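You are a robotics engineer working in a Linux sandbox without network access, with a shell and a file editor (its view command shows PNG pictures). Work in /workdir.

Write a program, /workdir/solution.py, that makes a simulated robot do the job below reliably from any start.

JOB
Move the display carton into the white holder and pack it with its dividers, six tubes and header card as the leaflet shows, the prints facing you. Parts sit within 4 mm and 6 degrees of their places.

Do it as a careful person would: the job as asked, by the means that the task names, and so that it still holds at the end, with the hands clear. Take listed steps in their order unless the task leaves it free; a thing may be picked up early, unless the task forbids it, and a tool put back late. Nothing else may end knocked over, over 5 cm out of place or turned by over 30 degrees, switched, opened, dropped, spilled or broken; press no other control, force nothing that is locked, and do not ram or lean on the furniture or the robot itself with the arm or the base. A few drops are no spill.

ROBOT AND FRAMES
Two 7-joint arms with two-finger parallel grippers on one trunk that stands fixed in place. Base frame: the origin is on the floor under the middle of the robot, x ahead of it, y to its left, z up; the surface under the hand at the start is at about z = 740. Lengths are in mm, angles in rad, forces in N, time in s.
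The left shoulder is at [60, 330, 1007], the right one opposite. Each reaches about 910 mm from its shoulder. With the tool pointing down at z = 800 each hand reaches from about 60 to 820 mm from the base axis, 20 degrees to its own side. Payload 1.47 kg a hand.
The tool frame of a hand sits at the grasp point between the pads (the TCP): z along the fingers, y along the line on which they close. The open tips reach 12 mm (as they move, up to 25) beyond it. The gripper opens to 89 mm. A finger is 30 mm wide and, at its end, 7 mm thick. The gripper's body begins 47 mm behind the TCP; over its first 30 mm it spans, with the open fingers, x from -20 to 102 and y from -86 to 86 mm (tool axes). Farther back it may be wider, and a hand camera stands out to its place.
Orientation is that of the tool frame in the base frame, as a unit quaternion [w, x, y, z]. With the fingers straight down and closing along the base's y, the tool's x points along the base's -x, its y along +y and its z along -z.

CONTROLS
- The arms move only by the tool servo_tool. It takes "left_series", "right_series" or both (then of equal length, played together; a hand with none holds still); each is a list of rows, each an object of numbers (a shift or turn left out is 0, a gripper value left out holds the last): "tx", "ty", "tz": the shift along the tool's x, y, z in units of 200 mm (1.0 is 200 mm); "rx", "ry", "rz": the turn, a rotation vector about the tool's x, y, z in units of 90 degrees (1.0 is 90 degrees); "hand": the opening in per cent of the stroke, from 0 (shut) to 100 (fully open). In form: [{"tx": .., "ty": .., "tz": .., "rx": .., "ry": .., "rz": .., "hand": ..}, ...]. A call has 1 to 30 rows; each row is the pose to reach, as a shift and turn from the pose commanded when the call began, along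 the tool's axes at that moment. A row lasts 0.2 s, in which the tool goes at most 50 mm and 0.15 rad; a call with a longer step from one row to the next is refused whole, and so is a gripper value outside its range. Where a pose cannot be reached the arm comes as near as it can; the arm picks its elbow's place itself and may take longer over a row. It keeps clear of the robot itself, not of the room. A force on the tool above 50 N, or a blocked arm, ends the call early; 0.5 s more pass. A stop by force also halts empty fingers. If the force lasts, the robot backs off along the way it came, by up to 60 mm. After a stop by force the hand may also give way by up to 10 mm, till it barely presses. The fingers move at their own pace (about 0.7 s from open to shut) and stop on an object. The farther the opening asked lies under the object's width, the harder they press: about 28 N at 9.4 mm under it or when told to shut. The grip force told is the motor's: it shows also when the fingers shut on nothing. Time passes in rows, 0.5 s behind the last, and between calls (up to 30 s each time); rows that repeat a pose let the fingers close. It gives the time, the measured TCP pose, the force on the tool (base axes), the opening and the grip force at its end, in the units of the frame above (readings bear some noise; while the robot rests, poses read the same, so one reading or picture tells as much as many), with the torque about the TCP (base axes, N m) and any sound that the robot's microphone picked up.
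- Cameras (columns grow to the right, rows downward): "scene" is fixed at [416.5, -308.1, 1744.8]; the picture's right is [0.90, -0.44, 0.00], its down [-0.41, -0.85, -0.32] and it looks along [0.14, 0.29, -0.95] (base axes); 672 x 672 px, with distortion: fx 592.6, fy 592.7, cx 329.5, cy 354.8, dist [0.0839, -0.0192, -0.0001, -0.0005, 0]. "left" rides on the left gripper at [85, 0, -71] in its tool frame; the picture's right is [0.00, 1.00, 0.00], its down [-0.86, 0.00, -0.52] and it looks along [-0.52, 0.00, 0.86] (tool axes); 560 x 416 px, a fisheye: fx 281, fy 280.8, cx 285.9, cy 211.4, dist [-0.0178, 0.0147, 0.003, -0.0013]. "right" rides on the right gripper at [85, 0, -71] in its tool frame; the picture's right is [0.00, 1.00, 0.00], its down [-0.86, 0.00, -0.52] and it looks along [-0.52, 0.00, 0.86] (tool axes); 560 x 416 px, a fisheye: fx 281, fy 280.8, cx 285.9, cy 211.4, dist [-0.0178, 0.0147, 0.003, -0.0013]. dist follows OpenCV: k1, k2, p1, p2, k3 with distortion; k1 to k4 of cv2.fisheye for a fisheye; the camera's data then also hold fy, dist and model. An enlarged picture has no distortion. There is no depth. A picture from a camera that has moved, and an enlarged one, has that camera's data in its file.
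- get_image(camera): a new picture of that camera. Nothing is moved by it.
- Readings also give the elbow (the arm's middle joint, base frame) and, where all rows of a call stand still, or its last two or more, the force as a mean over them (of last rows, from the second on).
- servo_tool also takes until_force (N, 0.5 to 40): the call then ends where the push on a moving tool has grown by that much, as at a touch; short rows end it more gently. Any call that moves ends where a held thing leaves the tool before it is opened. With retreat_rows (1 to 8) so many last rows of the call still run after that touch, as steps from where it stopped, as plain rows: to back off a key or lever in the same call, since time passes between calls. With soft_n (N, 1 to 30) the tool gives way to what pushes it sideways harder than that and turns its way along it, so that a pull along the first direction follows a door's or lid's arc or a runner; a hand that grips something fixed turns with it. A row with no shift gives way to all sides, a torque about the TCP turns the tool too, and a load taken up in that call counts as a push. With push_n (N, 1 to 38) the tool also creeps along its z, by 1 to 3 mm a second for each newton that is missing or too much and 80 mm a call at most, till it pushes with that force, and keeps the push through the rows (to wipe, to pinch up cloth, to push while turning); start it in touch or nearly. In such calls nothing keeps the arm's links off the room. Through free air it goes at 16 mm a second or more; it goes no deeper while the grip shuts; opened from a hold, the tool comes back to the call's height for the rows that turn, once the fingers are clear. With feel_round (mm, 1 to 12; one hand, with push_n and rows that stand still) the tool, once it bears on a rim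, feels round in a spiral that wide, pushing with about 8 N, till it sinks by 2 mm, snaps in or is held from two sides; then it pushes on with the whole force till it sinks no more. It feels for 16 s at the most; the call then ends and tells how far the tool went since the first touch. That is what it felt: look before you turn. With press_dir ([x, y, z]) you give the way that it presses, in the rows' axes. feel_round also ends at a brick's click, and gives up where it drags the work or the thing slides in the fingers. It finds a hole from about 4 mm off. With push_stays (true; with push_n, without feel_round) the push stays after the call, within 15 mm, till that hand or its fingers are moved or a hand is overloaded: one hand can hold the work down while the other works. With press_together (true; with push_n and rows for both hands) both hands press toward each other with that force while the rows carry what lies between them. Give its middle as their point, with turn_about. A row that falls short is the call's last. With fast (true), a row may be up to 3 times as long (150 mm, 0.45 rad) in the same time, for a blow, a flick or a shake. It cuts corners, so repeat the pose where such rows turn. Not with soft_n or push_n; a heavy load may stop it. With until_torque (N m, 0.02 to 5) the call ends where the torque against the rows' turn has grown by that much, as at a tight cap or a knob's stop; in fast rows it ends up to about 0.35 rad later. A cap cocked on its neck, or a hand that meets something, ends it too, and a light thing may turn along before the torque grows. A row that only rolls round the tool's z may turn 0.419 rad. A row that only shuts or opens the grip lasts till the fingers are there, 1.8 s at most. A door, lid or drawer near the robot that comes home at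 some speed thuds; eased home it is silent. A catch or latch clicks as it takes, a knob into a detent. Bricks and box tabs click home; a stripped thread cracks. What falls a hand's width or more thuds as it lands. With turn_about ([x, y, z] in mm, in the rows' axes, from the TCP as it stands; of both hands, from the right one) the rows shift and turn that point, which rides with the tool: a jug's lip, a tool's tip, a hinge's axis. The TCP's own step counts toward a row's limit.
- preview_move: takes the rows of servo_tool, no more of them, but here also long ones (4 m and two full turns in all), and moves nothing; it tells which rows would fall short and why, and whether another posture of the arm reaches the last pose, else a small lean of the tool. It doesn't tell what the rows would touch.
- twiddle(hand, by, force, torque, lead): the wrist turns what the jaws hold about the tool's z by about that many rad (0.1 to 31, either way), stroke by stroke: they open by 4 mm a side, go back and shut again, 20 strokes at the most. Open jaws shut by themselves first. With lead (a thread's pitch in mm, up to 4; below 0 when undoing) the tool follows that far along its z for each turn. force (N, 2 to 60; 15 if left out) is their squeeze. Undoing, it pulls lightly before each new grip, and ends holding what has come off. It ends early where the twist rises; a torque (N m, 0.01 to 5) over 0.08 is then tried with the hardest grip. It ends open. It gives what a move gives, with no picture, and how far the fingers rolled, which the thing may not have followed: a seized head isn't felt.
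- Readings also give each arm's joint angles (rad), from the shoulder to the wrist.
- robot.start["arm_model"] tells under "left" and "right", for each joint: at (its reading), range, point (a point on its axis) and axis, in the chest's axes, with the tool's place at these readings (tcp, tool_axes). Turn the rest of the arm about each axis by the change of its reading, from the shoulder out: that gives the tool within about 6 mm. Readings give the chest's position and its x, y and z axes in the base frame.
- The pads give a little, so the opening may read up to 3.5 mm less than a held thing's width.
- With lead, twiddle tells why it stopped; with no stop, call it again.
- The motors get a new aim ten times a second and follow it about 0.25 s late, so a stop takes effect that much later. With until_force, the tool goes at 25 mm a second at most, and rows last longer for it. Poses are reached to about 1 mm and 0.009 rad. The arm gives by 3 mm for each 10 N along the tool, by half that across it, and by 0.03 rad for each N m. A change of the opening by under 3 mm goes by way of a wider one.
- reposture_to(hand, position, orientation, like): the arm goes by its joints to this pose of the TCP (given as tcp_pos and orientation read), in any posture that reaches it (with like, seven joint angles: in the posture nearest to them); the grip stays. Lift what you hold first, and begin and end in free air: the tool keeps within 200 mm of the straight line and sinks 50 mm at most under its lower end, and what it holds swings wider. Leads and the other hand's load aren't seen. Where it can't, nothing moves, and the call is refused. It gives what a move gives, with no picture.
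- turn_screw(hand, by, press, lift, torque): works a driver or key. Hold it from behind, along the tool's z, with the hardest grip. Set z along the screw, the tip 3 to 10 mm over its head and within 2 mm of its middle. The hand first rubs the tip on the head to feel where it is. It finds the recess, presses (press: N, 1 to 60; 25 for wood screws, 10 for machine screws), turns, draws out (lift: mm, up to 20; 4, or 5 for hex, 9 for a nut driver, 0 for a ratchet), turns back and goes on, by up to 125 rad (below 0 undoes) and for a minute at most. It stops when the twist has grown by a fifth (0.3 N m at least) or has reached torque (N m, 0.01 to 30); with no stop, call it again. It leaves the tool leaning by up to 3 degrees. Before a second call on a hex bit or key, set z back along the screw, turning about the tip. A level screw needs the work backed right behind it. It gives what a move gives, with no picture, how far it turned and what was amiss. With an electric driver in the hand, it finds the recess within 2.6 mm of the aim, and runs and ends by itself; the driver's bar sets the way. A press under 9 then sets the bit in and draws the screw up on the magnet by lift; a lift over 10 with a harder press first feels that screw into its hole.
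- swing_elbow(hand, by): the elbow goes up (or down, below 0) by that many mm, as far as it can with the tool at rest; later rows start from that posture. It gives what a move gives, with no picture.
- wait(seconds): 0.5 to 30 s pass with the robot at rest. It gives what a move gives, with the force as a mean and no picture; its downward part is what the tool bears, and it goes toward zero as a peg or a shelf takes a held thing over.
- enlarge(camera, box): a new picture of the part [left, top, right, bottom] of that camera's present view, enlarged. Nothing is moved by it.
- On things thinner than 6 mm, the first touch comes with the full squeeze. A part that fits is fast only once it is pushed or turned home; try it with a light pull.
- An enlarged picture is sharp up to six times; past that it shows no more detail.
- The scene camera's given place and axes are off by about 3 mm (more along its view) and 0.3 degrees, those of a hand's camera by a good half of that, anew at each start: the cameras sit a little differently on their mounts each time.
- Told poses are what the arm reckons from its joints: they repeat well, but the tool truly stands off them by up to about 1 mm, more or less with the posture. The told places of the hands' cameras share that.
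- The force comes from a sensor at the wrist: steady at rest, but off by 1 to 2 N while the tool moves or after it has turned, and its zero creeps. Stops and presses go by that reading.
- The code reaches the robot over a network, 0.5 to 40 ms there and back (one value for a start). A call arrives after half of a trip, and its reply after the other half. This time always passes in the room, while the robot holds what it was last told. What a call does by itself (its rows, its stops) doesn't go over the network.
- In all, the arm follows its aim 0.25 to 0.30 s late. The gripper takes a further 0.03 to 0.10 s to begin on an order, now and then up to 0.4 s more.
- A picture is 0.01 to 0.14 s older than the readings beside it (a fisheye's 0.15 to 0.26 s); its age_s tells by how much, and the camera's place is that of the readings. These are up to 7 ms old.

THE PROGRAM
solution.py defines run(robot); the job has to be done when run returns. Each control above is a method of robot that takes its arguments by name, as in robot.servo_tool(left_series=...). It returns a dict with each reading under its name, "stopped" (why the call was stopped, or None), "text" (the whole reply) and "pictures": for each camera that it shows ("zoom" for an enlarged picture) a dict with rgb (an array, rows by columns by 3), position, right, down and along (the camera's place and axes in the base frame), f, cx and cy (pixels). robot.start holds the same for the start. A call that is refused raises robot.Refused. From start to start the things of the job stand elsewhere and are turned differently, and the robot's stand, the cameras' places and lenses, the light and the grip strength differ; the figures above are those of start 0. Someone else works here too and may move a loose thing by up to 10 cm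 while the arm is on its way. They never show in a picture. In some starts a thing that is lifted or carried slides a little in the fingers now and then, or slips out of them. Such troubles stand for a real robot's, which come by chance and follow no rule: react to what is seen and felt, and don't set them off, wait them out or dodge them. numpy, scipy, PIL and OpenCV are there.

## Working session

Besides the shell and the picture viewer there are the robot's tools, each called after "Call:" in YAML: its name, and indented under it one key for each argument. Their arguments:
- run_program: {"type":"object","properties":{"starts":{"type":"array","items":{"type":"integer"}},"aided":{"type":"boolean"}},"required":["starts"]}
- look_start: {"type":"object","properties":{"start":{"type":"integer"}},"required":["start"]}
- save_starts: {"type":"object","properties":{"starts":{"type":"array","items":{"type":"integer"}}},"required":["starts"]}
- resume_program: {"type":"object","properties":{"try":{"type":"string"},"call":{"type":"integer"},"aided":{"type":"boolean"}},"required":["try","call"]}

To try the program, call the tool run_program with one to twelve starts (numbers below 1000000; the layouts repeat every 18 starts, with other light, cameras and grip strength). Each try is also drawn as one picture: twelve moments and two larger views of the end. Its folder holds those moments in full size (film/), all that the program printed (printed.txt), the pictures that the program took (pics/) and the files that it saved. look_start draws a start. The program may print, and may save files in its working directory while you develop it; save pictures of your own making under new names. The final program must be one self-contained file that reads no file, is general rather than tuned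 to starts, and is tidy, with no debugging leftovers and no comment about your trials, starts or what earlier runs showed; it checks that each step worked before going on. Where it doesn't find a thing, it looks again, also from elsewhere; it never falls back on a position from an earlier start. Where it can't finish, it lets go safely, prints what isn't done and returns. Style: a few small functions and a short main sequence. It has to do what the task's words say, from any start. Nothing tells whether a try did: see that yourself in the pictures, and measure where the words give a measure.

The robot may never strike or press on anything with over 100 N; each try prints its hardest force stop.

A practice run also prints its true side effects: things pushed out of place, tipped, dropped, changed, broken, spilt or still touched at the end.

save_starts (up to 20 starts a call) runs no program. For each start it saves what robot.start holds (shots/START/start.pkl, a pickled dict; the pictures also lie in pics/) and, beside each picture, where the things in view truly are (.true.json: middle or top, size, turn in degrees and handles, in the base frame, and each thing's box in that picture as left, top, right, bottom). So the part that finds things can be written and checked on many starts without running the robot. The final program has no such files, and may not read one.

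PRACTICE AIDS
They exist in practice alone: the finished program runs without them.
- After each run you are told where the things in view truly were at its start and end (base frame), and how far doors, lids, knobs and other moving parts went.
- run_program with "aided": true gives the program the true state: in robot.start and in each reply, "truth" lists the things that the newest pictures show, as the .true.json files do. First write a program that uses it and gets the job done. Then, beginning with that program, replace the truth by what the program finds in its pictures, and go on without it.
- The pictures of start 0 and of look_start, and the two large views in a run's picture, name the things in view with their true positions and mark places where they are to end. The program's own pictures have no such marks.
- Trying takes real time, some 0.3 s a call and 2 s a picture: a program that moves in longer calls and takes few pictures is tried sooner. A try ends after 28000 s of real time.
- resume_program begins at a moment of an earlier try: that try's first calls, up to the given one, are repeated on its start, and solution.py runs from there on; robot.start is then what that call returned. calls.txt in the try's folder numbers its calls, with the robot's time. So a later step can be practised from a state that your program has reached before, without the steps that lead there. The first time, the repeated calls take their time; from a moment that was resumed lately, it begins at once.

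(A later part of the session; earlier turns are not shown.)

```bash
cd /workdir; wc -l src/*; cat mk.sh; cat dev/cfg.json; cat src/p1_geom.py
```

```text
  288 src/p1_geom.py
  305 src/p2_vision.py
  231 src/p3_arm.py
  171 src/p4_plan.py
  626 src/p5_job.py
 1621 total
#!/bin/bash
cd /workdir; if [ "$1" = final ]; then cat src/p*.py > solution.py; else cat src/p*.py dev/hook.py > solution.py; fi; python -c "import ast;ast.parse(open('/workdir/solution.py').read())" && wc -l solution.py
{"drop":{"long":1.0,"carton":0.6},"tilt":{"carton":25},"where":[-1.5,0.4],"skip":[2,3,4,5,6,7,8,9,10],"attempts":8,"times":1}
"""Packs the counter display: carton into the holder, then dividers, tubes and header card.

Every thing is a union of coloured convex solids. The two hand cameras find the things by
colour and measure them by their edges; the same solids serve to plan clear grips and ways.
Lengths are in mm, angles in degrees, joint angles in rad.
"""
from collections import Counter, namedtuple
from contextlib import suppress
from functools import cached_property, lru_cache
from itertools import accumulate, product

import cv2
import numpy as np
from numpy.linalg import inv, norm
from scipy.spatial import ConvexHull
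from scipy.spatial.transform import Rotation

BENCH_TOP = 740.0
LENS = np.array([85.0, 0, -71])
ANY, GREY, WHITE, BLACK, BROWN, CREAM, PINK, RED, MINT, GREEN, PLAIN, PAPER = range(12)
RANDOM = np.random.default_rng(0)


# ---------------------------------------------------------------- geometry

def pose(shift=(0, 0, 0), rx=0, ry=0, rz=0):
    matrix = np.eye(4)
    matrix[:3, :3] = Rotation.from_euler("xyz", [rx, ry, rz], degrees=True).as_matrix()
    matrix[:3, 3] = shift
    return matrix


def frame(position, axes):
    matrix = pose(position)
    matrix[:3, :3] = np.transpose(axes)
    return matrix


def lifted(place, height):
    result = place.copy()
    result[2, 3] += height
    return result


def backed(tool, length):
    return tool @ pose((0, 0, -length))


def nudged(poses, steps, pivot):
    """The poses shifted and turned about their own point `pivot` by steps of six numbers."""
    turns = Rotation.from_rotvec(np.radians(steps[..., 3:])).as_matrix() @ poses[..., :3, :3]
    result = np.array(np.broadcast_to(poses, turns.shape[:-2] + (4, 4)))
    result[..., :3, 3] += steps[..., :3] + (poses[..., :3, :3] - turns) @ pivot
    result[..., :3, :3] = turns
    return result


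def carried(poses, points):
    return points @ np.swapaxes(poses[..., :3, :3], -1, -2) + poses[..., None, :3, 3]


def turn_between(start, end):
    """The rotation vector (rad, base axes) that turns one pose into another."""
    return cv2.Rodrigues(end[:3, :3] @ start[:3, :3].T)[0].ravel()


def distance(a, b, pivot=(0, 0, 0)):
    """How far (mm) and by how much of a turn two poses differ."""
    return norm((a - b)[:3] @ np.r_[pivot, 1]), np.degrees(norm(turn_between(a, b)))


def unit(vectors):
    return vectors / (norm(vectors, axis=-1, keepdims=True) + 1e-12)


def prism(outline, axis, low, high):
    return np.vstack([np.insert(np.array(outline, float), axis, end, 1) for end in (low, high)])


def circle(radius, corners=24):
    angles = np.arange(corners) * 2 * np.pi / corners
    return radius * np.c_[np.cos(angles), np.sin(angles)]


def box(xs, ys, zs):
    return np.array(list(product(xs, ys, zs)), float)


def both(points, axis=1):
    return [points, points * np.where(np.arange(3) == axis, -1, 1)]


class Shape:
    """Convex solids, given in groups of (colour, [corner points, ...])."""

    def __init__(self, *groups):
        self.colours = [colour for colour, solids in groups for _ in solids]
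        self.hulls = [ConvexHull(points) for _, solids in groups for points in solids]
        self.corners = [hull.points[hull.vertices] for hull in self.hulls]
        self.planes = [np.unique(hull.equations.round(6), axis=0) for hull in self.hulls]
        points = np.vstack(self.corners)
        self.middle = (points.min(0) + points.max(0)) / 2
        self.radius = norm(points - self.middle, axis=1).max()

    @cached_property
    def wrapped(self):
        return Shape((self.colours[0], [np.vstack(self.corners)]))

    @cached_property
    def surface(self):
        """Evenly strewn points of the outer surface, with their normals and colours."""
        if len(self.colours) > 1 and len(set(self.colours)) == 1:
            return self.wrapped.surface
        triangles = np.vstack([hull.points[hull.simplices] for hull in self.hulls])
        normals = np.vstack([hull.equations[:, :3] for hull in self.hulls])
        colours = np.repeat(self.colours, [len(hull.simplices) for hull in self.hulls])
        areas = norm(np.cross(*np.diff(triangles, axis=1).swapaxes(0, 1)), axis=1)
        share, u, v = np.outer(1.220744085 ** -np.arange(1, 4), np.arange(8000) + 0.5) % 1
        pick = np.searchsorted(np.cumsum(areas), share * areas.sum())
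        weights = np.c_[1 - np.sqrt(u), np.sqrt(u) * (1 - v), np.sqrt(u) * v]
        points = np.einsum("nk,nkc->nc", weights, triangles[pick])
        outside = np.c_[points + 0.05 * normals[pick], np.ones(len(pick))]
        free = np.all([(outside @ planes.T).max(1) > 0 for planes in self.planes], 0)
        return points[free], normals[pick[free]], colours[pick[free]]

    @cached_property
    def edges(self):
        """Points along all edges, with the edges' directions."""
        points, directions = [], []
        for hull in (h for h, colour in zip(self.hulls, self.colours) if colour != ANY):
            for face, k in np.ndindex(hull.neighbors.shape):
                other = hull.neighbors[face, k]
                if other > face and not np.allclose(*hull.equations[[face, other]], atol=1e-4):
                    a, b = hull.points[np.delete(hull.simplices[face], k)]
                    count = int(norm(b - a) / min(2.5, self.radius / 40)) + 1
                    points.append(a + np.outer((np.arange(count) + 0.5) / count, b - a))
                    directions.append(np.tile(unit(b - a), (count, 1)))
        return np.vstack(points), np.vstack(directions)


class Body:
    def __init__(self, shape, place, name="robot"):
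        self.shape, self.pose, self.name = shape, place, name
        self.pivot = shape.middle if shape else np.zeros(3)

    @property
    def middle(self):
        return carried(self.pose, self.pivot)[0]


class Solids:
    """The convex solids of some bodies, in the base frame."""

    def __init__(self, bodies):
        self.bodies = bodies
        self.firsts = np.cumsum([0] + [len(body.shape.colours) for body in bodies[:-1]])
        self.colours = np.array([c for body in bodies for c in body.shape.colours] + [GREY])
        self.corners = [carried(b.pose, points) for b in bodies for points in b.shape.corners]
        self.planes = [planes @ back for b in bodies for back in [inv(b.pose)]
                       for planes in b.shape.planes]

    def cast(self, origin, rays):
        """Range, normal and number of the solid that each ray meets first (-1: none)."""
        depth, normal = np.full(len(rays), 1e5), np.zeros((len(rays), 3))
        solid = np.full(len(rays), -1)
        for number, (corners, planes) in enumerate(zip(self.corners, self.planes)):
            sight = unit(corners - origin)
            axis = unit(sight.mean(0))
            cone = (sight @ axis).min()
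            near = np.nonzero(rays @ axis >= (cone if cone > 0 else -1))[0]
            slope = rays[near] @ planes[:, :3].T + 1e-12
            ranges = -(planes[:, :3] @ origin + planes[:, 3]) / slope
            entries = np.where(slope < 0, ranges, -np.inf)
            entry, leave = entries.max(1), np.where(slope > 0, ranges, np.inf).min(1)
            hit = (entry > 0) & (entry < np.minimum(leave, depth[near]))
            depth[near[hit]], solid[near[hit]] = entry[hit], number
            normal[near[hit]] = planes[entries[hit].argmax(1), :3]
        return depth, normal, solid

    @cached_property
    def packed(self):
        starts = [np.cumsum([0] + [len(a) for a in arrays[:-1]])
                  for arrays in (self.corners, self.planes)]
        return np.vstack(self.corners), np.vstack(self.planes), *starts

    def gaps(self, other):
        """A lower bound of the distance from each of these bodies to the other's."""
        def beyond(a, b):
            heights = a.packed[0] @ b.packed[1][:, :3].T
            lowest = np.minimum.reduceat(heights, a.packed[2], 0) + b.packed[1][:, 3]
            return np.maximum.reduceat(lowest, b.packed[3], 1)
        gaps = np.maximum(beyond(self, other), beyond(other, self).T)
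        return np.minimum.reduceat(gaps.min(1), self.firsts)


# ---------------------------------------------------------------- the things
# Own frames: origin at the middle of the underside, x through the printed face, y along it.

def tube_shape(body, label, cap):
    def ring(z, thick, wide, pointed, angles, coat=0.0):
        return [(xs * (thick * np.cos(a) ** pointed + coat), ys * wide * np.sin(a), z)
                for a, xs, ys in product(angles, (1, -1), (1, -1))]
    profile = [(16.6, 15.3, 15.2, 1), (39.2, 12, 18.2, 1.33), (72, 7.1, 21.9, 1.5),
               (101.6, 2.7, 22.1, 1.5), (118, 1.2, 22.9, 1.5)]
    skin = [ring(*level, np.radians([0, 14, 28, 42, 55, 72, 89])) for level in profile]
    prints = [ring(*level, np.linspace(0, angle, 5), 0.3)
              for level, angle in zip(profile[1:], (0.855, 0.79, 0.88))]
    return Shape((cap, [prism(circle(15), 2, 0, 16.6)]),
                 *[(colour, [np.array(low + high) for low, high in zip(rings, rings[1:])])
                   for colour, rings in ((body, skin), (label, prints))])


def card(outline):
    return prism(outline, 0, -1.5, 1.5)


def holder_shape():
    def block(face):
        return [(face, 6), (face + 10, 6), (face + 10, 22.4), (face + 5, 22.4), (face, 14.9)]
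    blocks = [b for half in both(prism(block(48.7), 1, 45, 71)) for b in both(half, 0)]
    return Shape((WHITE, [box((-80, 76), (-112, 112), (5.9, 6))]),
                 (BLACK, blocks + both(prism(block(82.3), 0, -28, 28))))


def rack_shape():
    bars = [box((x + 1.8 * side, x + 6.7 * side), (-79.6, 79.6), (6, top))
            for x, top in ((-52, 19.2), (0, 19.2), (52, 31.4)) for side in (1, -1)]
    return Shape((GREY, [box((-77.5, 77.5), (-99.6, 99.6), (5.9, 6))]), (BLACK, bars))


def carton_shape():
    ends = [prism([(x, 0), (x, 56), (-2 + 6 * side, 56), (-2 + 2 * side, 49), (-2 + 2 * side, 0)],
                  1, 72, 78) for x, side in ((-47.3, -1), (47.3, 1))]
    ends.append(box((-47.3, 47.3), (78, 81), (0, 56)))
    walls = [box((-47.3, 47.3), (-81, 81), (0, 3)), box((-47.3, -41.5), (-72, 72), (0, 40)),
             box((44.3, 47.3), (-72, 72), (0, 66)),
             prism([(37.5, 0), (37.5, 56), (38.5, 56), (41.4, 51), (41.4, 0)], 1, -72, 72)]
    return Shape((BROWN, walls + [half for end in ends for half in both(end)]))


def header_shape():
    dots = [(colour, [prism(circle(14.1) + (y, 91.5), 0, -1.2, -1)])
            for colour, y in ((BROWN, 42.1), (GREEN, 0), (RED, -42.1))]
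    return Shape((BROWN, [box((-0.8, 1), (-70, 70), (0, 170))]),
                 (CREAM, [box((-1, -0.8), (-70, 70), (0, 119))]), *dots)


SHAPES = {
    "leaflet": Shape((PAPER, [prism([(-97, 0), (-94, 0), (72, 265), (69, 265)], 1, -210, 210)])),
    "parcel": Shape((BROWN, [box((-85, 85), (-160, 160), (0, 70))])),
    "holder": holder_shape(),
    "tray": Shape((BLACK, [box((-79, 79), (-114, 114), (0, 6)),
                           box((-65.5, 65.5), (-98, 98), (6, 20))])),
    "rack": rack_shape(),
    "carton": carton_shape(),
    "long divider": Shape((BROWN, [
        card([(-75, 0), (75, 0), (77, 4), (77, 23.5), (-77, 23.5), (-77, 4)]),
        card([(-22.5, 23.5), (22.5, 23.5), (22.5, 42), (19.5, 48), (-19.5, 48), (-22.5, 42)]),
        *both(card([(26.5, 23.5), (77, 23.5), (77, 48), (29.5, 48), (26.5, 42)]))])),
    "short divider": Shape((BROWN, [
        card([(-38.5, 24.5), (38.5, 24.5), (38.5, 48), (-38.5, 48)]),
        *both(card([(1.9, 0), (36.5, 0), (38.5, 4), (38.5, 24.5), (1.9, 24.5)]))])),
    "header card": header_shape(),
    "cream tube": tube_shape(CREAM, BROWN, BROWN),
    "green tube": tube_shape(MINT, GREEN, PLAIN),
    "pink tube": tube_shape(PINK, RED, PLAIN),
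}
BENCH = Body(Shape((GREY, [box((200, 1200), (-900, 900), (-30, 0))])),
             pose((0, 0, BENCH_TOP)), "bench")


def fingertip(gap):
    """How far the fingertips reach beyond the TCP."""
    return np.sqrt(55 ** 2 - (gap / 2 - 10) ** 2) - 31.5


@lru_cache(None)
def gripper_shape(gap):
    y, z = gap / 2, fingertip(gap)
    finger = [box((-14, 14), (y, y + 2), (z - 36.5, z - 0.5)),
              box((-15, 15), (y + 2, y + 7.6), (z - 38, z)),
              box((-12, 12), (y + 6, y + 11.9), (z - 44, z - 14.7))]
    links = prism([(y + 3, z - 44), (y + 14, z - 36), (y + 24, z - 42), (52 + 0.45 * gap, z - 66),
                   (52 + 0.4 * gap, z - 84), (15, -50)], 0, -12, 12)
    palm = np.vstack([box((-26, 26), (-53, 53), [-47]), box((-39, 39), (-53, 53), [-190])])
    return Shape((BLACK, [half for part in finger for half in both(part)]),
                 (ANY, [*both(links), palm, box((-58, -26), (-18, 18), (-122, -85)),
                        box((26, 110), (-14, 14), (-112, -75))]))
```

```bash
cd /workdir; cat src/p2_vision.py
```

```text
# ---------------------------------------------------------------- seeing

# Mean and spread of log brightness, log red/green and log blue/green, against the bench's.
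TONES = [
    (GREY, (-0.05, 0, 0), (0.14, 0.018, 0.02)),
    (WHITE, (0.36, 0.015, -0.025), (0.1, 0.02, 0.025)),
    (BLACK, (-1.6, 0.01, 0), (0.4, 0.05, 0.05)),
    (BROWN, (-0.55, 0.31, -0.44), (0.4, 0.09, 0.12)),
    (BROWN, (-1.9, 0.4, -0.33), (0.25, 0.11, 0.14)),
    (CREAM, (0.17, 0.07, -0.16), (0.2, 0.035, 0.045)),
    (PINK, (0.05, 0.26, -0.02), (0.22, 0.08, 0.035)),
    (RED, (-0.63, 0.7, 0.01), (0.3, 0.2, 0.07)),
    (MINT, (0.04, -0.13, -0.17), (0.22, 0.045, 0.045)),
    (GREEN, (-0.76, -0.4, -0.27), (0.3, 0.17, 0.08)),
]
TO_TONE = np.float32([[1 / 3, 1 / 3, 1 / 3], [1, -1, 0], [0, -1, 1]])


def tones(rgb):
    return cv2.transform(np.log(cv2.GaussianBlur(rgb.astype(np.float32), (0, 0), 0.7) + 12), TO_TONE)


def saturated(tone):
    """A tone as it shows in a picture whose values end at 255."""
    return TO_TONE @ np.minimum(inv(TO_TONE) @ tone, np.log(255 + 12))


def slopes_of(image, blur):
    smooth = cv2.GaussianBlur(np.float32(image), (0, 0), blur)
    return np.array([cv2.Sobel(smooth, -1, *order) for order in ((1, 0), (0, 1))])


def eighth(heading):
    """The nearest of eight headings that share half a turn."""
    return np.rint(heading * 8 / np.pi).astype(int) % 8


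def gaps_by_heading(edges, heading):
    """For each of eight headings: how far (px) each pixel lies from an edge of about that heading."""
    return np.array([cv2.distanceTransform(np.uint8(~edges | (abs(np.sin(heading - aim)) > 0.3)),
                                           cv2.DIST_L2, 3) for aim in np.arange(8) * np.pi / 8])


class View(Body):
    """A hand camera's picture. Its pose is the tool's; `mount` is the camera's error on the hand."""

    def __init__(self, picture, tool, mount, grey, robot_bodies):
        super().__init__(None, tool, "view")
        axes = [picture[axis] for axis in ("right", "down", "along")]
        self.on_tool = frame(LENS, axes @ tool[:3, :3])
        self.mount, self.robot_bodies = mount, robot_bodies
        self.rgb = picture["rgb"]
        self.last = np.array(self.rgb.shape[1::-1]) - 1
        self.focal = np.array([picture["f"], picture.get("fy", picture["f"])])
        self.centre = np.array([picture["cx"], picture["cy"]])
        self.bend = picture["dist"] if picture.get("model") == "fisheye" else None
        self.grey = self.bench_tone() if grey is None else grey

    @property
    def camera(self):
        return self.pose @ self.mount.pose @ self.on_tool

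    @property
    def eye(self):
        return self.camera[:3, 3]

    def radius_at(self, angle):
        if self.bend is None:
            return np.tan(np.minimum(angle, 1.5))
        return angle * np.polyval([*self.bend[::-1], 1], angle * angle)

    def project(self, points):
        seen = carried(inv(self.camera), points)
        off = np.hypot(seen[..., :1], seen[..., 1:2]) + 1e-9
        radius = self.radius_at(np.arctan2(off, seen[..., 2:]))
        return self.centre + self.focal * seen[..., :2] * (radius / off)

    def inside(self, pixels):
        ok = ((pixels > 2) & (pixels < self.last - 2)).all(-1)
        return ok if self.bend is None else ok & (norm(pixels - self.centre, axis=-1) < 285)

    def nearest(self, pixels):
        return np.moveaxis(np.clip(pixels + 0.5, 0, self.last).astype(int), -1, 0)

    def bench_tone(self):
        """The commonest grey of the bench's top."""
        pixels = self.project(box(range(300, 860, 10), range(-600, 600, 10), [BENCH_TOP]))
        column, row = self.nearest(pixels[self.inside(pixels)])
        greys = tones(self.rgb)[row, column]
        greys = greys[(greys[:, 0] > 4) & (norm(greys[:, 1:], axis=1) < 0.3)]
        tone = np.median(greys, 0)
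        for _ in range(5):
            tone = greys[norm((greys - tone) / (0.25, 0.06, 0.06), axis=1) < 1].mean(0)
        return tone

    @cached_property
    def membership(self):
        """For each colour, how likely each pixel is to show it."""
        tone = tones(self.rgb)
        odds = np.zeros((PAPER + 1, *tone.shape[:2]), np.float32)
        for colour, mean, spread in TONES:
            off = (tone - np.float32(saturated(self.grey + mean))) / np.float32(spread)
            odds[colour] += (1 + (off ** 2).sum(2) / 8) ** -5.5 / np.prod(spread)
        shares = odds / (odds.sum(0) + 0.5)
        shares[PAPER] = shares[WHITE] + shares[BROWN:].sum(0)
        shares[PLAIN] = shares[GREY] + shares[WHITE] + shares[BLACK]
        return shares

    def render(self, solids):
        """For each pixel: range, normal and number of the solid that it should show,
        and how well it does."""
        height, width = self.rgb.shape[:2]
        grid = np.dstack(np.meshgrid(np.arange(width), np.arange(height)))
        flat = (grid[::2, ::2].reshape(-1, 2) + 0.5 - self.centre) / self.focal
        angles = np.linspace(0, 1.45, 400)
        angle = np.interp(norm(flat, axis=1), self.radius_at(angles), angles)
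        rays = np.c_[unit(flat) * np.sin(angle)[:, None], np.cos(angle)] @ self.camera[:3, :3].T
        index = (grid[..., 1] // 2) * ((width + 1) // 2) + grid[..., 0] // 2
        depth, normal, solid = (array[index] for array in solids.cast(self.eye, rays))
        expected = np.take_along_axis(self.membership, solids.colours[solid][None], 0)[0]
        return depth * self.inside(grid), normal, solid, expected

    def stray_colours(self, others):
        """How much better each colour explains each pixel than the others do, and their range."""
        depth, _, _, expected = self.render(Solids(others + self.robot_bodies))
        gain = self.membership - expected
        gain[ANY], gain[PLAIN] = 0, np.minimum(gain[PLAIN], 0)
        return gain, depth

    def stray_edges(self, others, focus):
        """For each heading: how near each pixel is to an edge that the others do not explain,
        and their range."""
        solids, scale = Solids(others + self.robot_bodies), self.focal[0] / norm(focus - self.eye)
        depth, normal, solid, _ = self.render(solids)
        look = np.dstack([normal, solids.colours[solid], depth * scale / 25]).astype(np.float32)
        known = cv2.morphologyEx(look, cv2.MORPH_GRADIENT, np.ones((2, 2))).max(2) > 0.5
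        dx, dy = slopes_of(known, 1)
        doubled = [cv2.GaussianBlur(part, (0, 0), 2.5) for part in (-2 * dx * dy, dy * dy - dx * dx)]
        off_known = gaps_by_heading(known, np.arctan2(*doubled) / 2) / scale
        light = self.rgb.max(2) * np.exp(7.3 - self.grey[0])
        fine, coarse = slopes_of(light, 1.1), slopes_of(light, 3.5)
        heading = np.arctan2(fine[0], -fine[1])
        stray = ((cv2.Canny(*np.int16(fine), 130, 260, None, True) > 0)
                 & (norm(fine, axis=0) > 1.2 * norm(coarse, axis=0) + 90)
                 & (np.take_along_axis(off_known, eighth(heading)[None], 0)[0] > 4)
                 & (off_known.min(0) > 1))
        nearness = 1 / (1 + gaps_by_heading(stray, heading) / (2.5 * scale))
        return (nearness - nearness.mean(0) - 0.08) * (off_known > 1.5), depth

    def match_edges(self, body, others, reach):
        """The body's visible edge points, and where the picture has an edge within reach of each.
        From afar only the edges between two colours count."""
        points, directions = body.shape.edges
        placed, directions = carried(body.pose, points), directions @ body.pose[:3, :3].T
        sight = placed - self.eye
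        distance, aside = norm(sight, axis=1), 0.03 * unit(np.cross(sight, directions))
        solids = Solids([body] + others + [b for b in self.robot_bodies if b is not body])
        depth, normal, solid = zip(*[solids.cast(self.eye, unit(sight + s * aside))
                                     for s in (1, -1)])
        colour = solids.colours[np.array(solid)]
        creased = (abs(depth[0] - depth[1]) > 3) | ((normal[0] * normal[1]).sum(1) < 0.6)
        distinct = (colour[0] != colour[1]) | (creased & (reach <= 5))
        distinct &= (colour[0] != BLACK) | (colour[1] != BLACK)
        distinct &= (colour[0] != ANY) & (colour[1] != ANY)
        pixels = self.project(placed)
        along = unit(self.project(placed + directions) - pixels)
        keep = (distinct & (np.maximum(*depth) > distance - 0.5) & self.inside(pixels)
                & (np.minimum(*depth) > distance - 8))
        points, pixels, along = points[keep], pixels[keep], along[keep]
        across, scale = along[:, ::-1] * (-1, 1), self.focal[0] / np.median(distance)
        shift, strength = self.steepest(pixels, along, across, colour[:, keep], max(2, reach * scale))
        return Match(self, body, points, pixels + shift[:, None] * across, across, strength, scale)

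    def colour_change(self, lines, colours):
        """How well each place on the lines shows the change from the second colour to the first."""
        column, row = self.nearest(lines)
        lead = (self.membership[colours[0][:, None], row, column]
                - self.membership[colours[1][:, None], row, column])
        change = np.clip(0.15 + lead[:, 8:] - lead[:, :-8], 0.03, 1)
        return np.where((colours[0] == colours[1])[:, None], 1, change)

    def steepest(self, pixels, along, across, colours, reach):
        if not len(pixels):
            return np.zeros(0), np.zeros(0)
        smooth = cv2.GaussianBlur(self.rgb.astype(np.float32), (0, 0), 0.8)
        offsets = np.arange(-np.ceil(reach) - 2, np.ceil(reach) + 2.1, 0.5)
        lines = pixels[:, None] + offsets[:, None] * across[:, None]
        profile = sum(cv2.remap(smooth, np.float32(lines + k * along[:, None]), None,
                                cv2.INTER_LINEAR, borderMode=cv2.BORDER_REPLICATE)
                      for k in (-1.5, 0, 1.5)) / 3
        slope = norm(profile[:, 4:-2] - profile[:, 2:-4], axis=2)
        before, here, after, offsets = slope[:, :-2], slope[:, 1:-1], slope[:, 2:], offsets[4:-4]
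        change = self.colour_change(lines, colours)
        merit = ((here >= before) & (here > after)) * np.sqrt(here) * change
        merit *= np.exp(-(offsets / reach) ** 2)
        best = np.arange(len(pixels)), merit.argmax(1)
        shift = 0.25 * (before - after)[best] / np.minimum((before - 2 * here + after)[best], -1e-6)
        strength = np.clip((here[best] - 3) / 10, 0, 1) * (merit[best] > 0) * np.sqrt(change[best])
        return offsets[best[1]] + np.clip(shift, -0.5, 0.5), strength


class Match(namedtuple("Match", "view body points targets across strength scale")):
    def misses(self):
        """How far (px) the body's edge points lie from the edges that were found for them."""
        pixels = self.view.project(carried(self.body.pose, self.points))
        return ((pixels - self.targets) * self.across).sum(1)


def fit_edges(bodies, views, others, free, reach=2.5):
    """Shifts and turns all in `free` ({body: spread}) till the bodies' edges
    meet those in the views. Returns the share of the first body's edge points that then do."""
    starts, steps = [item.pose for item in free], np.zeros(6 * len(free))

    def misses(steps):
        for (item, spread), start, step in zip(free.items(), starts, steps.reshape(-1, 6)):
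            item.pose = nudged(start, step * spread, item.pivot)
        return np.hstack([match.misses() for match in matches])

    for window in np.geomspace(reach, 0.8, 4 if reach < 8 else 6):
        matches = [view.match_edges(body, [b for b in others + bodies if b is not body], window)
                   for view in views for body in bodies]
        strength = np.hstack([match.strength for match in matches])
        tolerance = np.hstack([np.full(len(m.points), max(0.4, window * m.scale / 4))
                               for m in matches])
        miss, change = misses(steps), np.zeros(len(steps))
        slopes = np.transpose([(misses(steps + 0.01 * e) - miss) / 0.01 for e in np.eye(len(steps))])
        for _ in range(8):
            weight = 0.3 * strength / (1 + ((miss + slopes @ change) / tolerance) ** 2)
            weighted = slopes.T * weight
            change = -np.linalg.solve(weighted @ slopes + np.eye(len(steps)), weighted @ miss + steps)
        steps = steps + change
        miss = misses(steps)
    first = np.hstack([np.full(len(m.points), m.body is bodies[0]) for m in matches])
    return np.sum((abs(miss) < 2 * tolerance) & (strength > 0) & first) / (first.sum() + 10)


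def agreement(bodies, views):
    """For each body: how well its pixels show its colours (0 to 1), and how much of it is seen."""
    total = np.zeros((2, len(bodies)))
    for view in views:
        solids = Solids(bodies + view.robot_bodies)
        depth, _, solid, expected = view.render(solids)
        seen = (depth > 0) & (solid >= 0)
        owner = np.searchsorted(solids.firsts, solid[seen], "right") - 1
        area = (depth[seen] / view.focal[0]) ** 2
        total += [np.bincount(owner, w, len(solids.bodies))[:len(bodies)]
                  for w in (area * expected[seen], area)]
    return {body: (good / (area + 20), area) for body, good, area in zip(bodies, *total)}


def colour_scores(shape, poses, evidence, count):
    """For each pose: the colour evidence summed over the shape's image."""
    points, normals, colours = (array[:count] for array in shape.surface)
    placed, score = carried(poses, points), 0
    facing = normals @ np.swapaxes(poses[:, :3, :3], 1, 2)
    for view, (gain, depth) in evidence.items():
        sight = view.eye - placed
        distance = np.sqrt(np.einsum("nmc,nmc->nm", sight, sight))
        column, row = view.nearest(view.project(placed))
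        weight = np.einsum("nmc,nmc->nm", sight, facing).clip(0) / distance / count
        weight *= np.minimum(distance.mean() / distance, 1.25) ** 2 * (distance < depth[row, column] + 4)
        score = score + (weight * gain[colours, row, column]).sum(1)
    return score


def edge_scores(shape, poses, evidence, count):
    """For each pose: how well the shape's outline lies on stray edges in most of the views."""
    pick = np.linspace(0, len(shape.wrapped.edges[0]) - 1, count).astype(int)
    points, directions = (array[pick] for array in shape.wrapped.edges)
    placed, ahead, scores = carried(poses, points), carried(poses, points + directions), []
    for view, (nearness, depth) in evidence.items():
        pixels = view.project(placed)
        along, (column, row) = view.project(ahead) - pixels, view.nearest(pixels)
        visible = norm(placed - view.eye, axis=2) < depth[row, column] + 2
        scores.append(nearness[eighth(np.arctan2(along[..., 1], along[..., 0])), row, column] * visible)
    return len(scores) * np.median(scores, 0).mean(1) if scores else 0


def search(body, starts, spread, views, others, by_edges):
    """Moves the body to the pose, bred from `starts`, that suits the views best.
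    Gives how much that pose explains that the others do not."""
    def scores(count):
        return (colour_scores(body.shape, poses, colours, count)
                + edge_scores(body.shape, poses, edges, count // 2))

    poses = np.array(starts)
    focus = carried(poses, body.pivot[None]).mean(0)
    colours = {view: view.stray_colours(others) for view in views}
    edges = {view: view.stray_edges(others, focus) for view in views
             if by_edges and view.bend is None and view.inside(view.project(focus))}
    rounds = [(60, 200, 1), (100, 80, 0.7), (200, 40, 0.5), (300, 16, 0.3), (600, 8, 0.18),
              (1200, 4, 0.1), (1600, 2, 0.06)]
    for count, keep, share in rounds:
        best = poses[np.argsort(-scores(count))]
        cells = np.round(np.c_[carried(best, body.pivot[None])[:, 0] / (spread[0] * share),
                               best[:, :3, 2]])
        best = best[np.sort(np.unique(cells, axis=0, return_index=True)[1])[:keep]]
        parents = best[np.arange(150000 // count) % len(best)]
        steps = RANDOM.normal(size=(len(parents), 6)) * spread * share
        poses = np.vstack([best, nudged(parents, steps * (RANDOM.random(steps.shape) < 0.7),
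                                        body.pivot)])
    score, body.pose = max(zip(scores(2500), poses), key=by_cost)
    return score
```

```bash
cd /workdir; cat src/p3_arm.py src/p4_plan.py
```

```text
# ---------------------------------------------------------------- the arms

class Mishap(Exception):
    """A step did not go as planned."""


class Refusal(Mishap):
    """The robot did not take a call, and nothing has moved."""


def limb(*joints):
    """A solid round some (point, radius) pairs."""
    ball = unit(np.vstack([box(*[(-1, 1)] * 3), np.eye(3), -np.eye(3)]))
    return Shape((ANY, [np.vstack([point + radius * ball for point, radius in joints])]))


class Arm:
    """One arm with its gripper and camera."""

    def __init__(self, robot, side, readings):
        self.robot, self.side, self.readings = robot, side, readings
        self.sign = 1 if side == "left" else -1
        model = robot.start["arm_model"][side]
        chest = frame(robot.start["chest position"], robot.start["chest axes"])
        self.rest, self.limits = np.array(model["at"]), np.transpose(model["range"])
        self.points = carried(chest, np.array(model["point"]))
        self.axes = unit(model["axis"] @ chest[:3, :3].T)
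        self.tool_at_rest = chest @ frame(model["tcp"], model["tool_axes"])
        low, high = carried(self.tool_at_rest, np.array([(0, 0, -205), (0, 0, -265)]))
        self.forearm = limb((self.points[3], 68), (self.points[5], 58))
        self.wrist = limb((self.points[5], 58), (low, 52), (high, 52))
        self.mount, self.error, self.grey = Body(None, np.eye(4)), np.eye(4), None
        self.commanded = self.tool
        self.lens = View(robot.start["pictures"][side], self.tool, self.mount, None, [])

    @property
    def tool(self):
        w, x, y, z = self.readings[f"{self.side}_orientation"]
        return self.error @ frame(self.readings[f"{self.side}_tcp_pos"],
                                  Rotation.from_quat([x, y, z, w]).as_matrix().T)

    def set_right(self, tool):
        """Takes this for the tool's true pose, till the arm next swings."""
        change = tool @ inv(self.tool)
        self.error, self.commanded = change @ self.error, change @ self.commanded

    @property
    def joints(self):
        return np.array(self.readings[f"{self.side}_joint angles"])

    @property
    def gap(self):
        return max(0, self.readings[f"{self.side}_finger_gap"])

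    @property
    def squeezes(self):
        return self.readings[f"{self.side}_grip_force"] > 8

    @property
    def holds(self):
        return self.squeezes and self.gap > 0.8

    def links(self, joints):
        """How far each link stands from its place in the arm's model."""
        steps = np.tile(np.eye(4), (7, 1, 1))
        steps[:, :3, :3] = Rotation.from_rotvec(self.axes * (joints - self.rest)[:, None]).as_matrix()
        steps[:, :3, 3] = self.points - np.einsum("kij,kj->ki", steps[:, :3, :3], self.points)
        return np.array(list(accumulate(steps, np.matmul)))

    def tool_at(self, joints):
        return self.links(joints)[-1] @ self.tool_at_rest

    def solve(self, target, guess=None):
        """Joints that put the tool there, elbow up and with room to spare; None where there are none."""
        wrist = target[:3, 3] - 247 * target[:3, 2] - self.points[0]
        if norm(wrist) > 725 or wrist[0] < 150:
            return None
        if guess is None:
            guess = np.array([-self.sign * np.arctan2(wrist[1], wrist[0]), 0.2, 0, 1.4, 0, 1.2, 0])
            x, y, _ = target[:3, 0] @ self.tool_at(guess)[:3, :3]
            guess[6] = -self.sign * np.arctan2(y, x)
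            joints = self.converge(target, guess)
            joints[6] = (joints[6] + np.pi) % (2 * np.pi) - np.pi
        else:
            joints = self.converge(target, guess.copy())
        within = (joints > self.limits[0] + 0.12) & (joints < self.limits[1] - 0.12)
        return joints if within.all() and joints[3] > 0.58 and joints[5] > 0.2 else None

    def converge(self, target, joints):
        free = [0, 1, 3, 4, 5, 6]
        for _ in range(30):
            links = self.links(joints)
            tool = links[-1] @ self.tool_at_rest
            error = np.r_[target[:3, 3] - tool[:3, 3], 300 * turn_between(tool, target)]
            if abs(error).max() < 0.3:
                return joints
            axes = np.einsum("kij,kj->ki", links[:, :3, :3], self.axes)
            levers = tool[:3, 3] - carried(links, self.points[:, None])[:, 0]
            slopes = np.hstack([np.cross(axes, levers), 300 * axes])[free]
            step = np.linalg.solve(slopes @ slopes.T + 100 * np.eye(6), slopes @ error)
            joints[free] += step * min(1, 0.4 / abs(step).max())
        return joints * np.nan

    def bodies(self, joints=None, gap=None, tool=None):
        """Gripper, forearm and wrist: as they stand, or as they would at these joints."""
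        if joints is None:
            joints, gap, tool = self.joints, self.gap, self.tool
        links = self.links(joints)
        tool = links[-1] @ self.tool_at_rest if tool is None else tool
        return [Body(gripper_shape(round(gap)), tool), Body(self.forearm, links[3]),
                Body(self.wrist, links[5])]

    def climb(self, joints, height):
        """Waypoints up to that height: straight up as far as the arm reaches, then by the shoulder."""
        rungs = [joints]
        for _ in range(8):
            tool = self.tool_at(rungs[-1])
            step = min(55, height - tool[2, 3])
            if step > 10:
                straight = self.solve(lifted(tool, step), rungs[-1])
                rungs.append(rungs[-1] - np.eye(7)[1] * step / 600 if straight is None else straight)
        return rungs[:2] + rungs[2:][-1:]

    def route(self, end, obstacles, load):
        """The lowest way to these joints that keeps the arm and its load well off the obstacles."""
        def gaps_at(joints):
            moving = self.bodies(joints, self.gap)
            moving += [Body(load.shape, moving[0].pose @ inv(self.tool) @ load.pose)] if load else []
            return solids.gaps(Solids(moving))

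        solids, routes = Solids(obstacles), []
        lowest = Solids([load or self.bodies()[0]]).packed[0][:, 2].min()
        over_tubes = BENCH_TOP + 140 + self.tool[2, 3] - lowest
        needed = np.where(gaps_at(self.joints) > 3, 2, -np.inf)
        near = distance(self.tool, self.tool_at(end))[0] < 60
        for height in [0] * int(near) + list(np.arange(over_tubes, 1200, 50)):
            corners = self.climb(self.joints, height) + self.climb(end, height)[::-1]
            gaps = []
            for a, b in zip(corners, corners[1:]):
                count = int(norm((b - a) * (700, 700, 500, 500, 300, 300, 130)) / 18) + 1
                gaps += [gaps_at(joints) for joints in np.linspace(a, b, count + 1)[1:]]
            crowding = np.sum(np.maximum(0, 30 - np.min(gaps, 1)) ** 2) + 1e6 * (gaps < needed).any()
            routes.append((crowding + 30 * len(routes), corners))
            if min(cost for cost, _ in routes) < 30 * len(routes):
                break
        cost, corners = min(routes, key=lambda route: route[0])
        if cost > 1e6:
            raise Mishap("no clear way")
        return corners

    def call(self, control, **arguments):
        try:
            reply = getattr(self.robot, control)(**arguments)
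        except self.robot.Refused as refusal:
            raise Refusal(str(refusal)) from refusal
        self.readings.update(reply)
        return reply

    def drive(self, target, control, **arguments):
        """A call that moves the tool. Only a touch that was asked for may stop it."""
        stopped = self.call(control, **arguments)["stopped"]
        self.commanded = self.tool if stopped or distance(self.tool, target)[0] > 8 else target
        if stopped and "until_force" not in arguments:
            raise Mishap(stopped)

    def travel(self, target, obstacles, load=None):
        """Goes through free air to a tool pose."""
        end = self.solve(target)
        if end is None:
            raise Mishap("out of reach")
        if abs(end - self.joints).max() < 0.06 and norm((target - self.tool)[:3, 3]) < 3:
            return
        corners = self.route(end, obstacles, load)
        stops = [joints for a, b in zip(corners, corners[1:])
                 for joints in np.linspace(a, b, int(abs(b - a)[:6].max() / 0.9) + 2)[1:]]
        for joints in stops:
            self.swing(joints, target if joints is stops[-1] else self.tool_at(joints))

    def swing(self, joints, tool):
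        """Goes by its joints to a posture; where that is refused, by short straight legs."""
        self.set_right(inv(self.error) @ self.tool)
        x, y, z, w = Rotation.from_matrix(tool[:3, :3]).as_quat().tolist()
        try:
            self.drive(tool, "reposture_to", hand=self.side, position=tool[:3, 3].tolist(),
                       orientation=[w, x, y, z], like=joints.tolist())
        except Refusal:
            for between in np.linspace(self.joints, joints, 5)[1:-1]:
                self.slide(self.tool_at(between))
            self.slide(tool)

    def slide(self, target, step=20, **forces):
        """Goes straight to a tool pose, by `step` mm a row."""
        change = inv(self.commanded) @ target
        shift, turn = change[:3, 3], turn_between(np.eye(4), change)
        count = min(30, int(max(norm(shift) / step, norm(turn) / 0.06)) + 1)
        rows = np.outer(np.arange(1, count + 1) / count, np.r_[shift / 200, turn * 2 / np.pi])
        rows = [dict(zip(("tx", "ty", "tz", "rx", "ry", "rz"), row)) for row in rows.tolist()]
        self.drive(target, "servo_tool", **{f"{self.side}_series": rows}, **forces)

    def open_to(self, gap):
        if abs(gap - self.gap) > 3 or gap == 0:
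            rows = [{"hand": min(100, gap / 0.888)}] * 2
            self.drive(self.commanded, "servo_tool", **{f"{self.side}_series": rows})

    def look(self, robot_bodies, focus=None, radius=0):
        """A wide view, or an enlarged one round a point; None if the camera does not face it."""
        if focus is None:
            picture = self.call("get_image", camera=self.side)["pictures"][self.side]
        else:
            self.lens.pose = self.tool
            middle = self.lens.project(focus)[0]
            if not self.lens.inside(middle):
                return None
            half = np.clip(self.lens.focal[0] * radius / norm(focus - self.lens.eye), 40, 170)
            middle = np.clip(middle, half, self.lens.last - half)
            corners = np.r_[middle - half, middle + half].astype(int).tolist()
            picture = self.call("enlarge", camera=self.side, box=corners)["pictures"]["zoom"]
        view = View(picture, self.tool, self.mount, self.grey, robot_bodies)
        self.grey = view.grey
        return view

    def station(self, eye, focus, upside_down):
        """The tool pose that puts the camera at `eye`, looking at `focus` (y counts to its own side)."""
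        eye, focus = (np.array([x, self.sign * y - 50, z]) for x, y, z in (eye, focus))
        sight = unit(focus - eye)
        bearing, slant = np.degrees([np.arctan2(sight[1], sight[0]), np.arccos(-sight[2])])
        turn = (pose(rx=180, rz=bearing + 180) @ pose(ry=31.2 - slant) if upside_down
                else pose(rx=180, rz=bearing) @ pose(ry=31.2 + slant))
        return pose(eye) @ turn @ pose(-LENS)


# ---------------------------------------------------------------- grips and plans

# A grip: the tool's poses in the part's frame, the fingers' gaps, how far the hand stays off
# before and after, and how much deeper it may go if nothing stops it.
Grip = namedtuple("Grip", "cost taken held width opening rise extra")
# One arm's taking or leaving of a part at a place, with the tubes that are in the way of it.
Step = namedtuple("Step", "cost arm grip place rise blockers")
HOVER, PASSING_COST = 76, 250
ACROSS_WIDTH = [pose(ry=side) for side in (90, -90)]
ACROSS_HEIGHT = [pose(rx=90, rz=side) for side in (90, -90)]
ALL_ROUND = [pose(ry=90, rz=turn) for turn in range(0, 360, 10)]
MEETINGS = [pose((400, y, BENCH_TOP + height), rz=turn)
            for height in (130, 220) for turn in (0, 25, -25) for y in (0, 130, -130)]


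class Plan(namedtuple("Plan", "cost part take leave")):
    """Where the two steps are those of different arms, the part is passed from hand to hand."""

    @property
    def blockers(self):
        return self.take.blockers + self.leave.blockers


def by_cost(entry):
    return entry[0]


def signed(*values):
    return sorted({sign * value for value in values for sign in (1, -1)})


def seating_grips(points, width, depth, openings, leans, rolls=(0,), rise=HOVER):
    """Grips from above on a part's faces, with the fingertips `depth` beyond one of the points.
    A roll only serves the taking: once it is free, the part settles flat between the pads."""
    grips = []
    for point, opening, lean, roll, flip in product(points, openings, leans, rolls, (0, 180)):
        above = pose(point, rx=180, rz=90 + flip)
        back = backed(pose(ry=lean), fingertip(width) - depth)
        cost = 0.02 * lean ** 2 + 0.3 * roll ** 2 + 0.2 * (abs(point[1]) - abs(points[0][1]))
        grips.append(Grip(cost, above @ pose(rx=roll) @ back, above @ back, width, opening, rise, 0))
    return grips


def lifting_grips(points, ways, width, depth, opening, cost=0):
    """Grips that only serve to lift a part that lies; the fingers feel for what it lies on."""
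    grips = []
    for point, way, lean, flip in product(points, ways, signed(0, 15, 30, 45), (0, 180)):
        corner = backed(pose(point) @ way, 15 * abs(np.sin(np.radians(lean))) - depth)
        tool = backed(corner @ pose(ry=lean) @ pose(rz=flip), fingertip(width))
        grips.append(Grip(cost + 0.03 * lean ** 2, tool, backed(tool, -10), width, opening, HOVER, 10))
    return grips


def pinching_grips(ys, zs, width):
    """Grips on a fallen card's faces, all round its rim; ys and zs mark a frame just inside that."""
    grips = []
    for y, z, heading, roll, flip in product(ys, zs, range(0, 360, 30), signed(0, 20, 40, 55), (0, 180)):
        ahead = pose((0, y, z), rx=heading)
        _, *outside = carried(ahead, np.array([0, 0, -15]))[0]
        if not (ys[0] - 6 < outside[0] < ys[-1] + 6 and zs[0] - 6 < outside[1] < zs[-1] + 6):
            taken, held = (backed(ahead @ pose(rx=angle, rz=90 + flip), fingertip(width) - 5)
                           for angle in (roll, 0))
            grips.append(Grip(20 + 0.05 * roll ** 2, taken, held, width, 12 + abs(roll) // 4, HOVER, 0))
    return grips


def dragging_grips(point):
    """The shut fingertips just off a point on either face of a card."""
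    grips = []
    for way, turn, lean, roll in product(ACROSS_WIDTH, range(0, 360, 90), *[signed(0, 20, 40)] * 2):
        tips = backed(pose(point) @ way, 3.5 + np.sin(np.radians(np.abs([lean, roll]))) @ (15, 8))
        tool = backed(tips @ pose(rz=turn) @ pose(rx=roll, ry=lean), fingertip(0))
        grips.append(Grip(0.03 * (lean ** 2 + roll ** 2), tool, tool, 0, 0, HOVER, 0))
    return grips


SEATING = {
    "carton": seating_grips([(42.4, y, 46) for y in (0, 30, -30)], 10, 8, [36], signed(0, 12, 24, 36)),
    "long": seating_grips([(0, 0, 41)], 3, 7, [11], signed(0, 10, 20, 30), signed(0, 3, 6, 9)),
    "short": seating_grips([(0, y, 42.5) for y in (21, -21)], 3, 5.5, [14], signed(0, 8, 16, 24)),
    "header": seating_grips([(0, y, 161) for y in (0, 40, -40)], 2, 8, [20], signed(0, 15, 30, 45),
                            signed(0, 4, 8, 12, 16), rise=36),
    "tube": seating_grips([(0, 0, 104)], 10, 14, [36, 28], signed(0, 10, 20, 30, 40)),
}
LIFTING = {
    "carton": lifting_grips([(47.3, y, 33) for y in signed(30, 55)], ACROSS_HEIGHT[1:], 66, 12, 86)
    + lifting_grips([(-47.3, y, 20) for y in signed(0, 45)], ACROSS_HEIGHT[:1], 40, 12, 60)
    + lifting_grips([(-15, 81, 28)], [pose(rx=90)], 56, 12, 76)
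    + lifting_grips([(-15, -81, 28)], [pose(rx=-90)], 56, 12, 76),
    "long": lifting_grips([(0, y, 24) for y in signed(35, 55, 75)], ACROSS_HEIGHT, 48, -3, 58)
    + pinching_grips(signed(0, 38, 55, 71), (6, 24, 42), 3),
    "short": lifting_grips([(0, 0, z) for z in (8, 24, 40)], ACROSS_WIDTH, 77, -3, 87, cost=20)
    + lifting_grips([(0, y, 24) for y in signed(15, 32)], ACROSS_HEIGHT, 48, -3, 58)
    + pinching_grips(signed(16, 32), (6, 24, 42), 3),
    "header": pinching_grips(signed(0, 32, 64), (6, 45, 85, 125, 164), 2),
    "tube": lifting_grips([(0, 0, 10)], ALL_ROUND, 31, 1, 46)
    + lifting_grips([(0, 0, 40), (0, 0, 64)], ACROSS_WIDTH, 38, 0, 60, cost=30),
}
DRAGGING = {name: dragging_grips(SHAPES[name].middle)
            for name in ("long divider", "short divider", "header card")}


def kind(part):
    return "tube" if part.name.endswith("tube") else part.name.split()[0]


def has_room(grip, tool, solids):
    """A quick first test: the hand points down, and its fingers meet nothing."""
    return tool[2, 2] < -0.35 and solids.gaps(
        Solids([Body(gripper_shape(grip.opening), tool)])).min() > 1.2


def rate(arm, grip, part, tool, ends, solids, movable=()):
    """What it costs to go straight between the tool pose at a part and each of `ends`,
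    and the movable things in the way of that."""
    joints = arm.solve(tool)
    postures = [None if joints is None else arm.solve(end, joints) for end in ends]
    if any(posture is None for posture in postures):
        return np.inf, []
    bodies = arm.bodies(joints, grip.opening, tool)
    sweeps = [[Body(body.shape, pose(share * (end - tool)[:3, 3]) @ body.pose)
               for body in bodies for share in (0, 0.5, 1)] for end in ends]
    gaps = solids.gaps(Solids(sum(sweeps, [Body(gripper_shape(grip.width), tool)])))
    own = Solids([part]).gaps(Solids(sweeps[0]))[0]
    if min(own, *(gap for body, gap in zip(solids.bodies, gaps) if body not in movable)) < 1.2:
        return np.inf, []
    blockers = [body for body, gap in zip(solids.bodies, gaps) if gap < 5 and body in movable]
    crowding = np.sum(np.maximum(0, 14 - np.maximum(0, np.r_[gaps, own])) ** 2)
    strain = (120 * max(0, 1.1 - postures[-1][3]) ** 2 + 2 * abs(joints[6])
              + 0.06 * max(0, -arm.sign * tool[1, 3]))
    return 0.3 * crowding + strain + 200 * len(blockers), blockers


def drag_ends(part, obstacles):
    """The poses to which a lying part can be slid without running into anything."""
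    solids, corners = Solids(obstacles), Solids([part]).packed[0]
    allowed = np.minimum(solids.gaps(Solids([part])), 0) - 2
    for x, y in np.vstack([circle(45, 8), circle(70, 8)]):
        swept = Shape((ANY, [np.vstack([corners, corners + (x, y, 0)])]))
        if (solids.gaps(Solids([Body(swept, np.eye(4))])) > allowed).all():
            yield pose((x, y, 0)) @ part.pose


def meeting(giving, taking, part, obstacles):
    """A pose in the air at which one step's hand can pass the part to the other's, or None."""
    first, second = giving.grip.held, taking.grip.taken
    grippers = [Solids([Body(gripper_shape(step.grip.opening), tool)])
                for step, tool in ((giving, first), (taking, second))]
    if grippers[0].gaps(grippers[1])[0] < 6 or first[:3, 2] @ second[:3, 2] < -0.75:
        return None
    down, across = unit(first[:3, 2] + second[:3, 2]), unit(first[:3, 2] - second[:3, 2])
    across *= giving.arm.sign
    between = frame((first + second)[:3, 3] / 2, [np.cross(across, down), -across, -down])
    solids = Solids(obstacles)
    for spot in MEETINGS:
        placed = Body(part.shape, spot @ inv(between))
        hands = [(giving, placed.pose @ first), (taking, placed.pose @ second)]
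        postures = [step.arm.solve(tool) for step, tool in hands]
        if any(posture is None for posture in postures):
            continue
        bodies = [step.arm.bodies(posture, step.grip.opening, tool)
                  for (step, tool), posture in zip(hands, postures)]
        if Solids(bodies[0]).gaps(Solids(bodies[1])).min() < 6:
            return None
        if solids.gaps(Solids(sum(bodies, [placed]))).min() > 40 and all(
                rate(step.arm, step.grip, placed, tool, [backed(tool, HOVER)], Solids(other))[0] < np.inf
                for (step, tool), other in zip(hands, bodies[::-1])):
            return placed.pose
    return None
```

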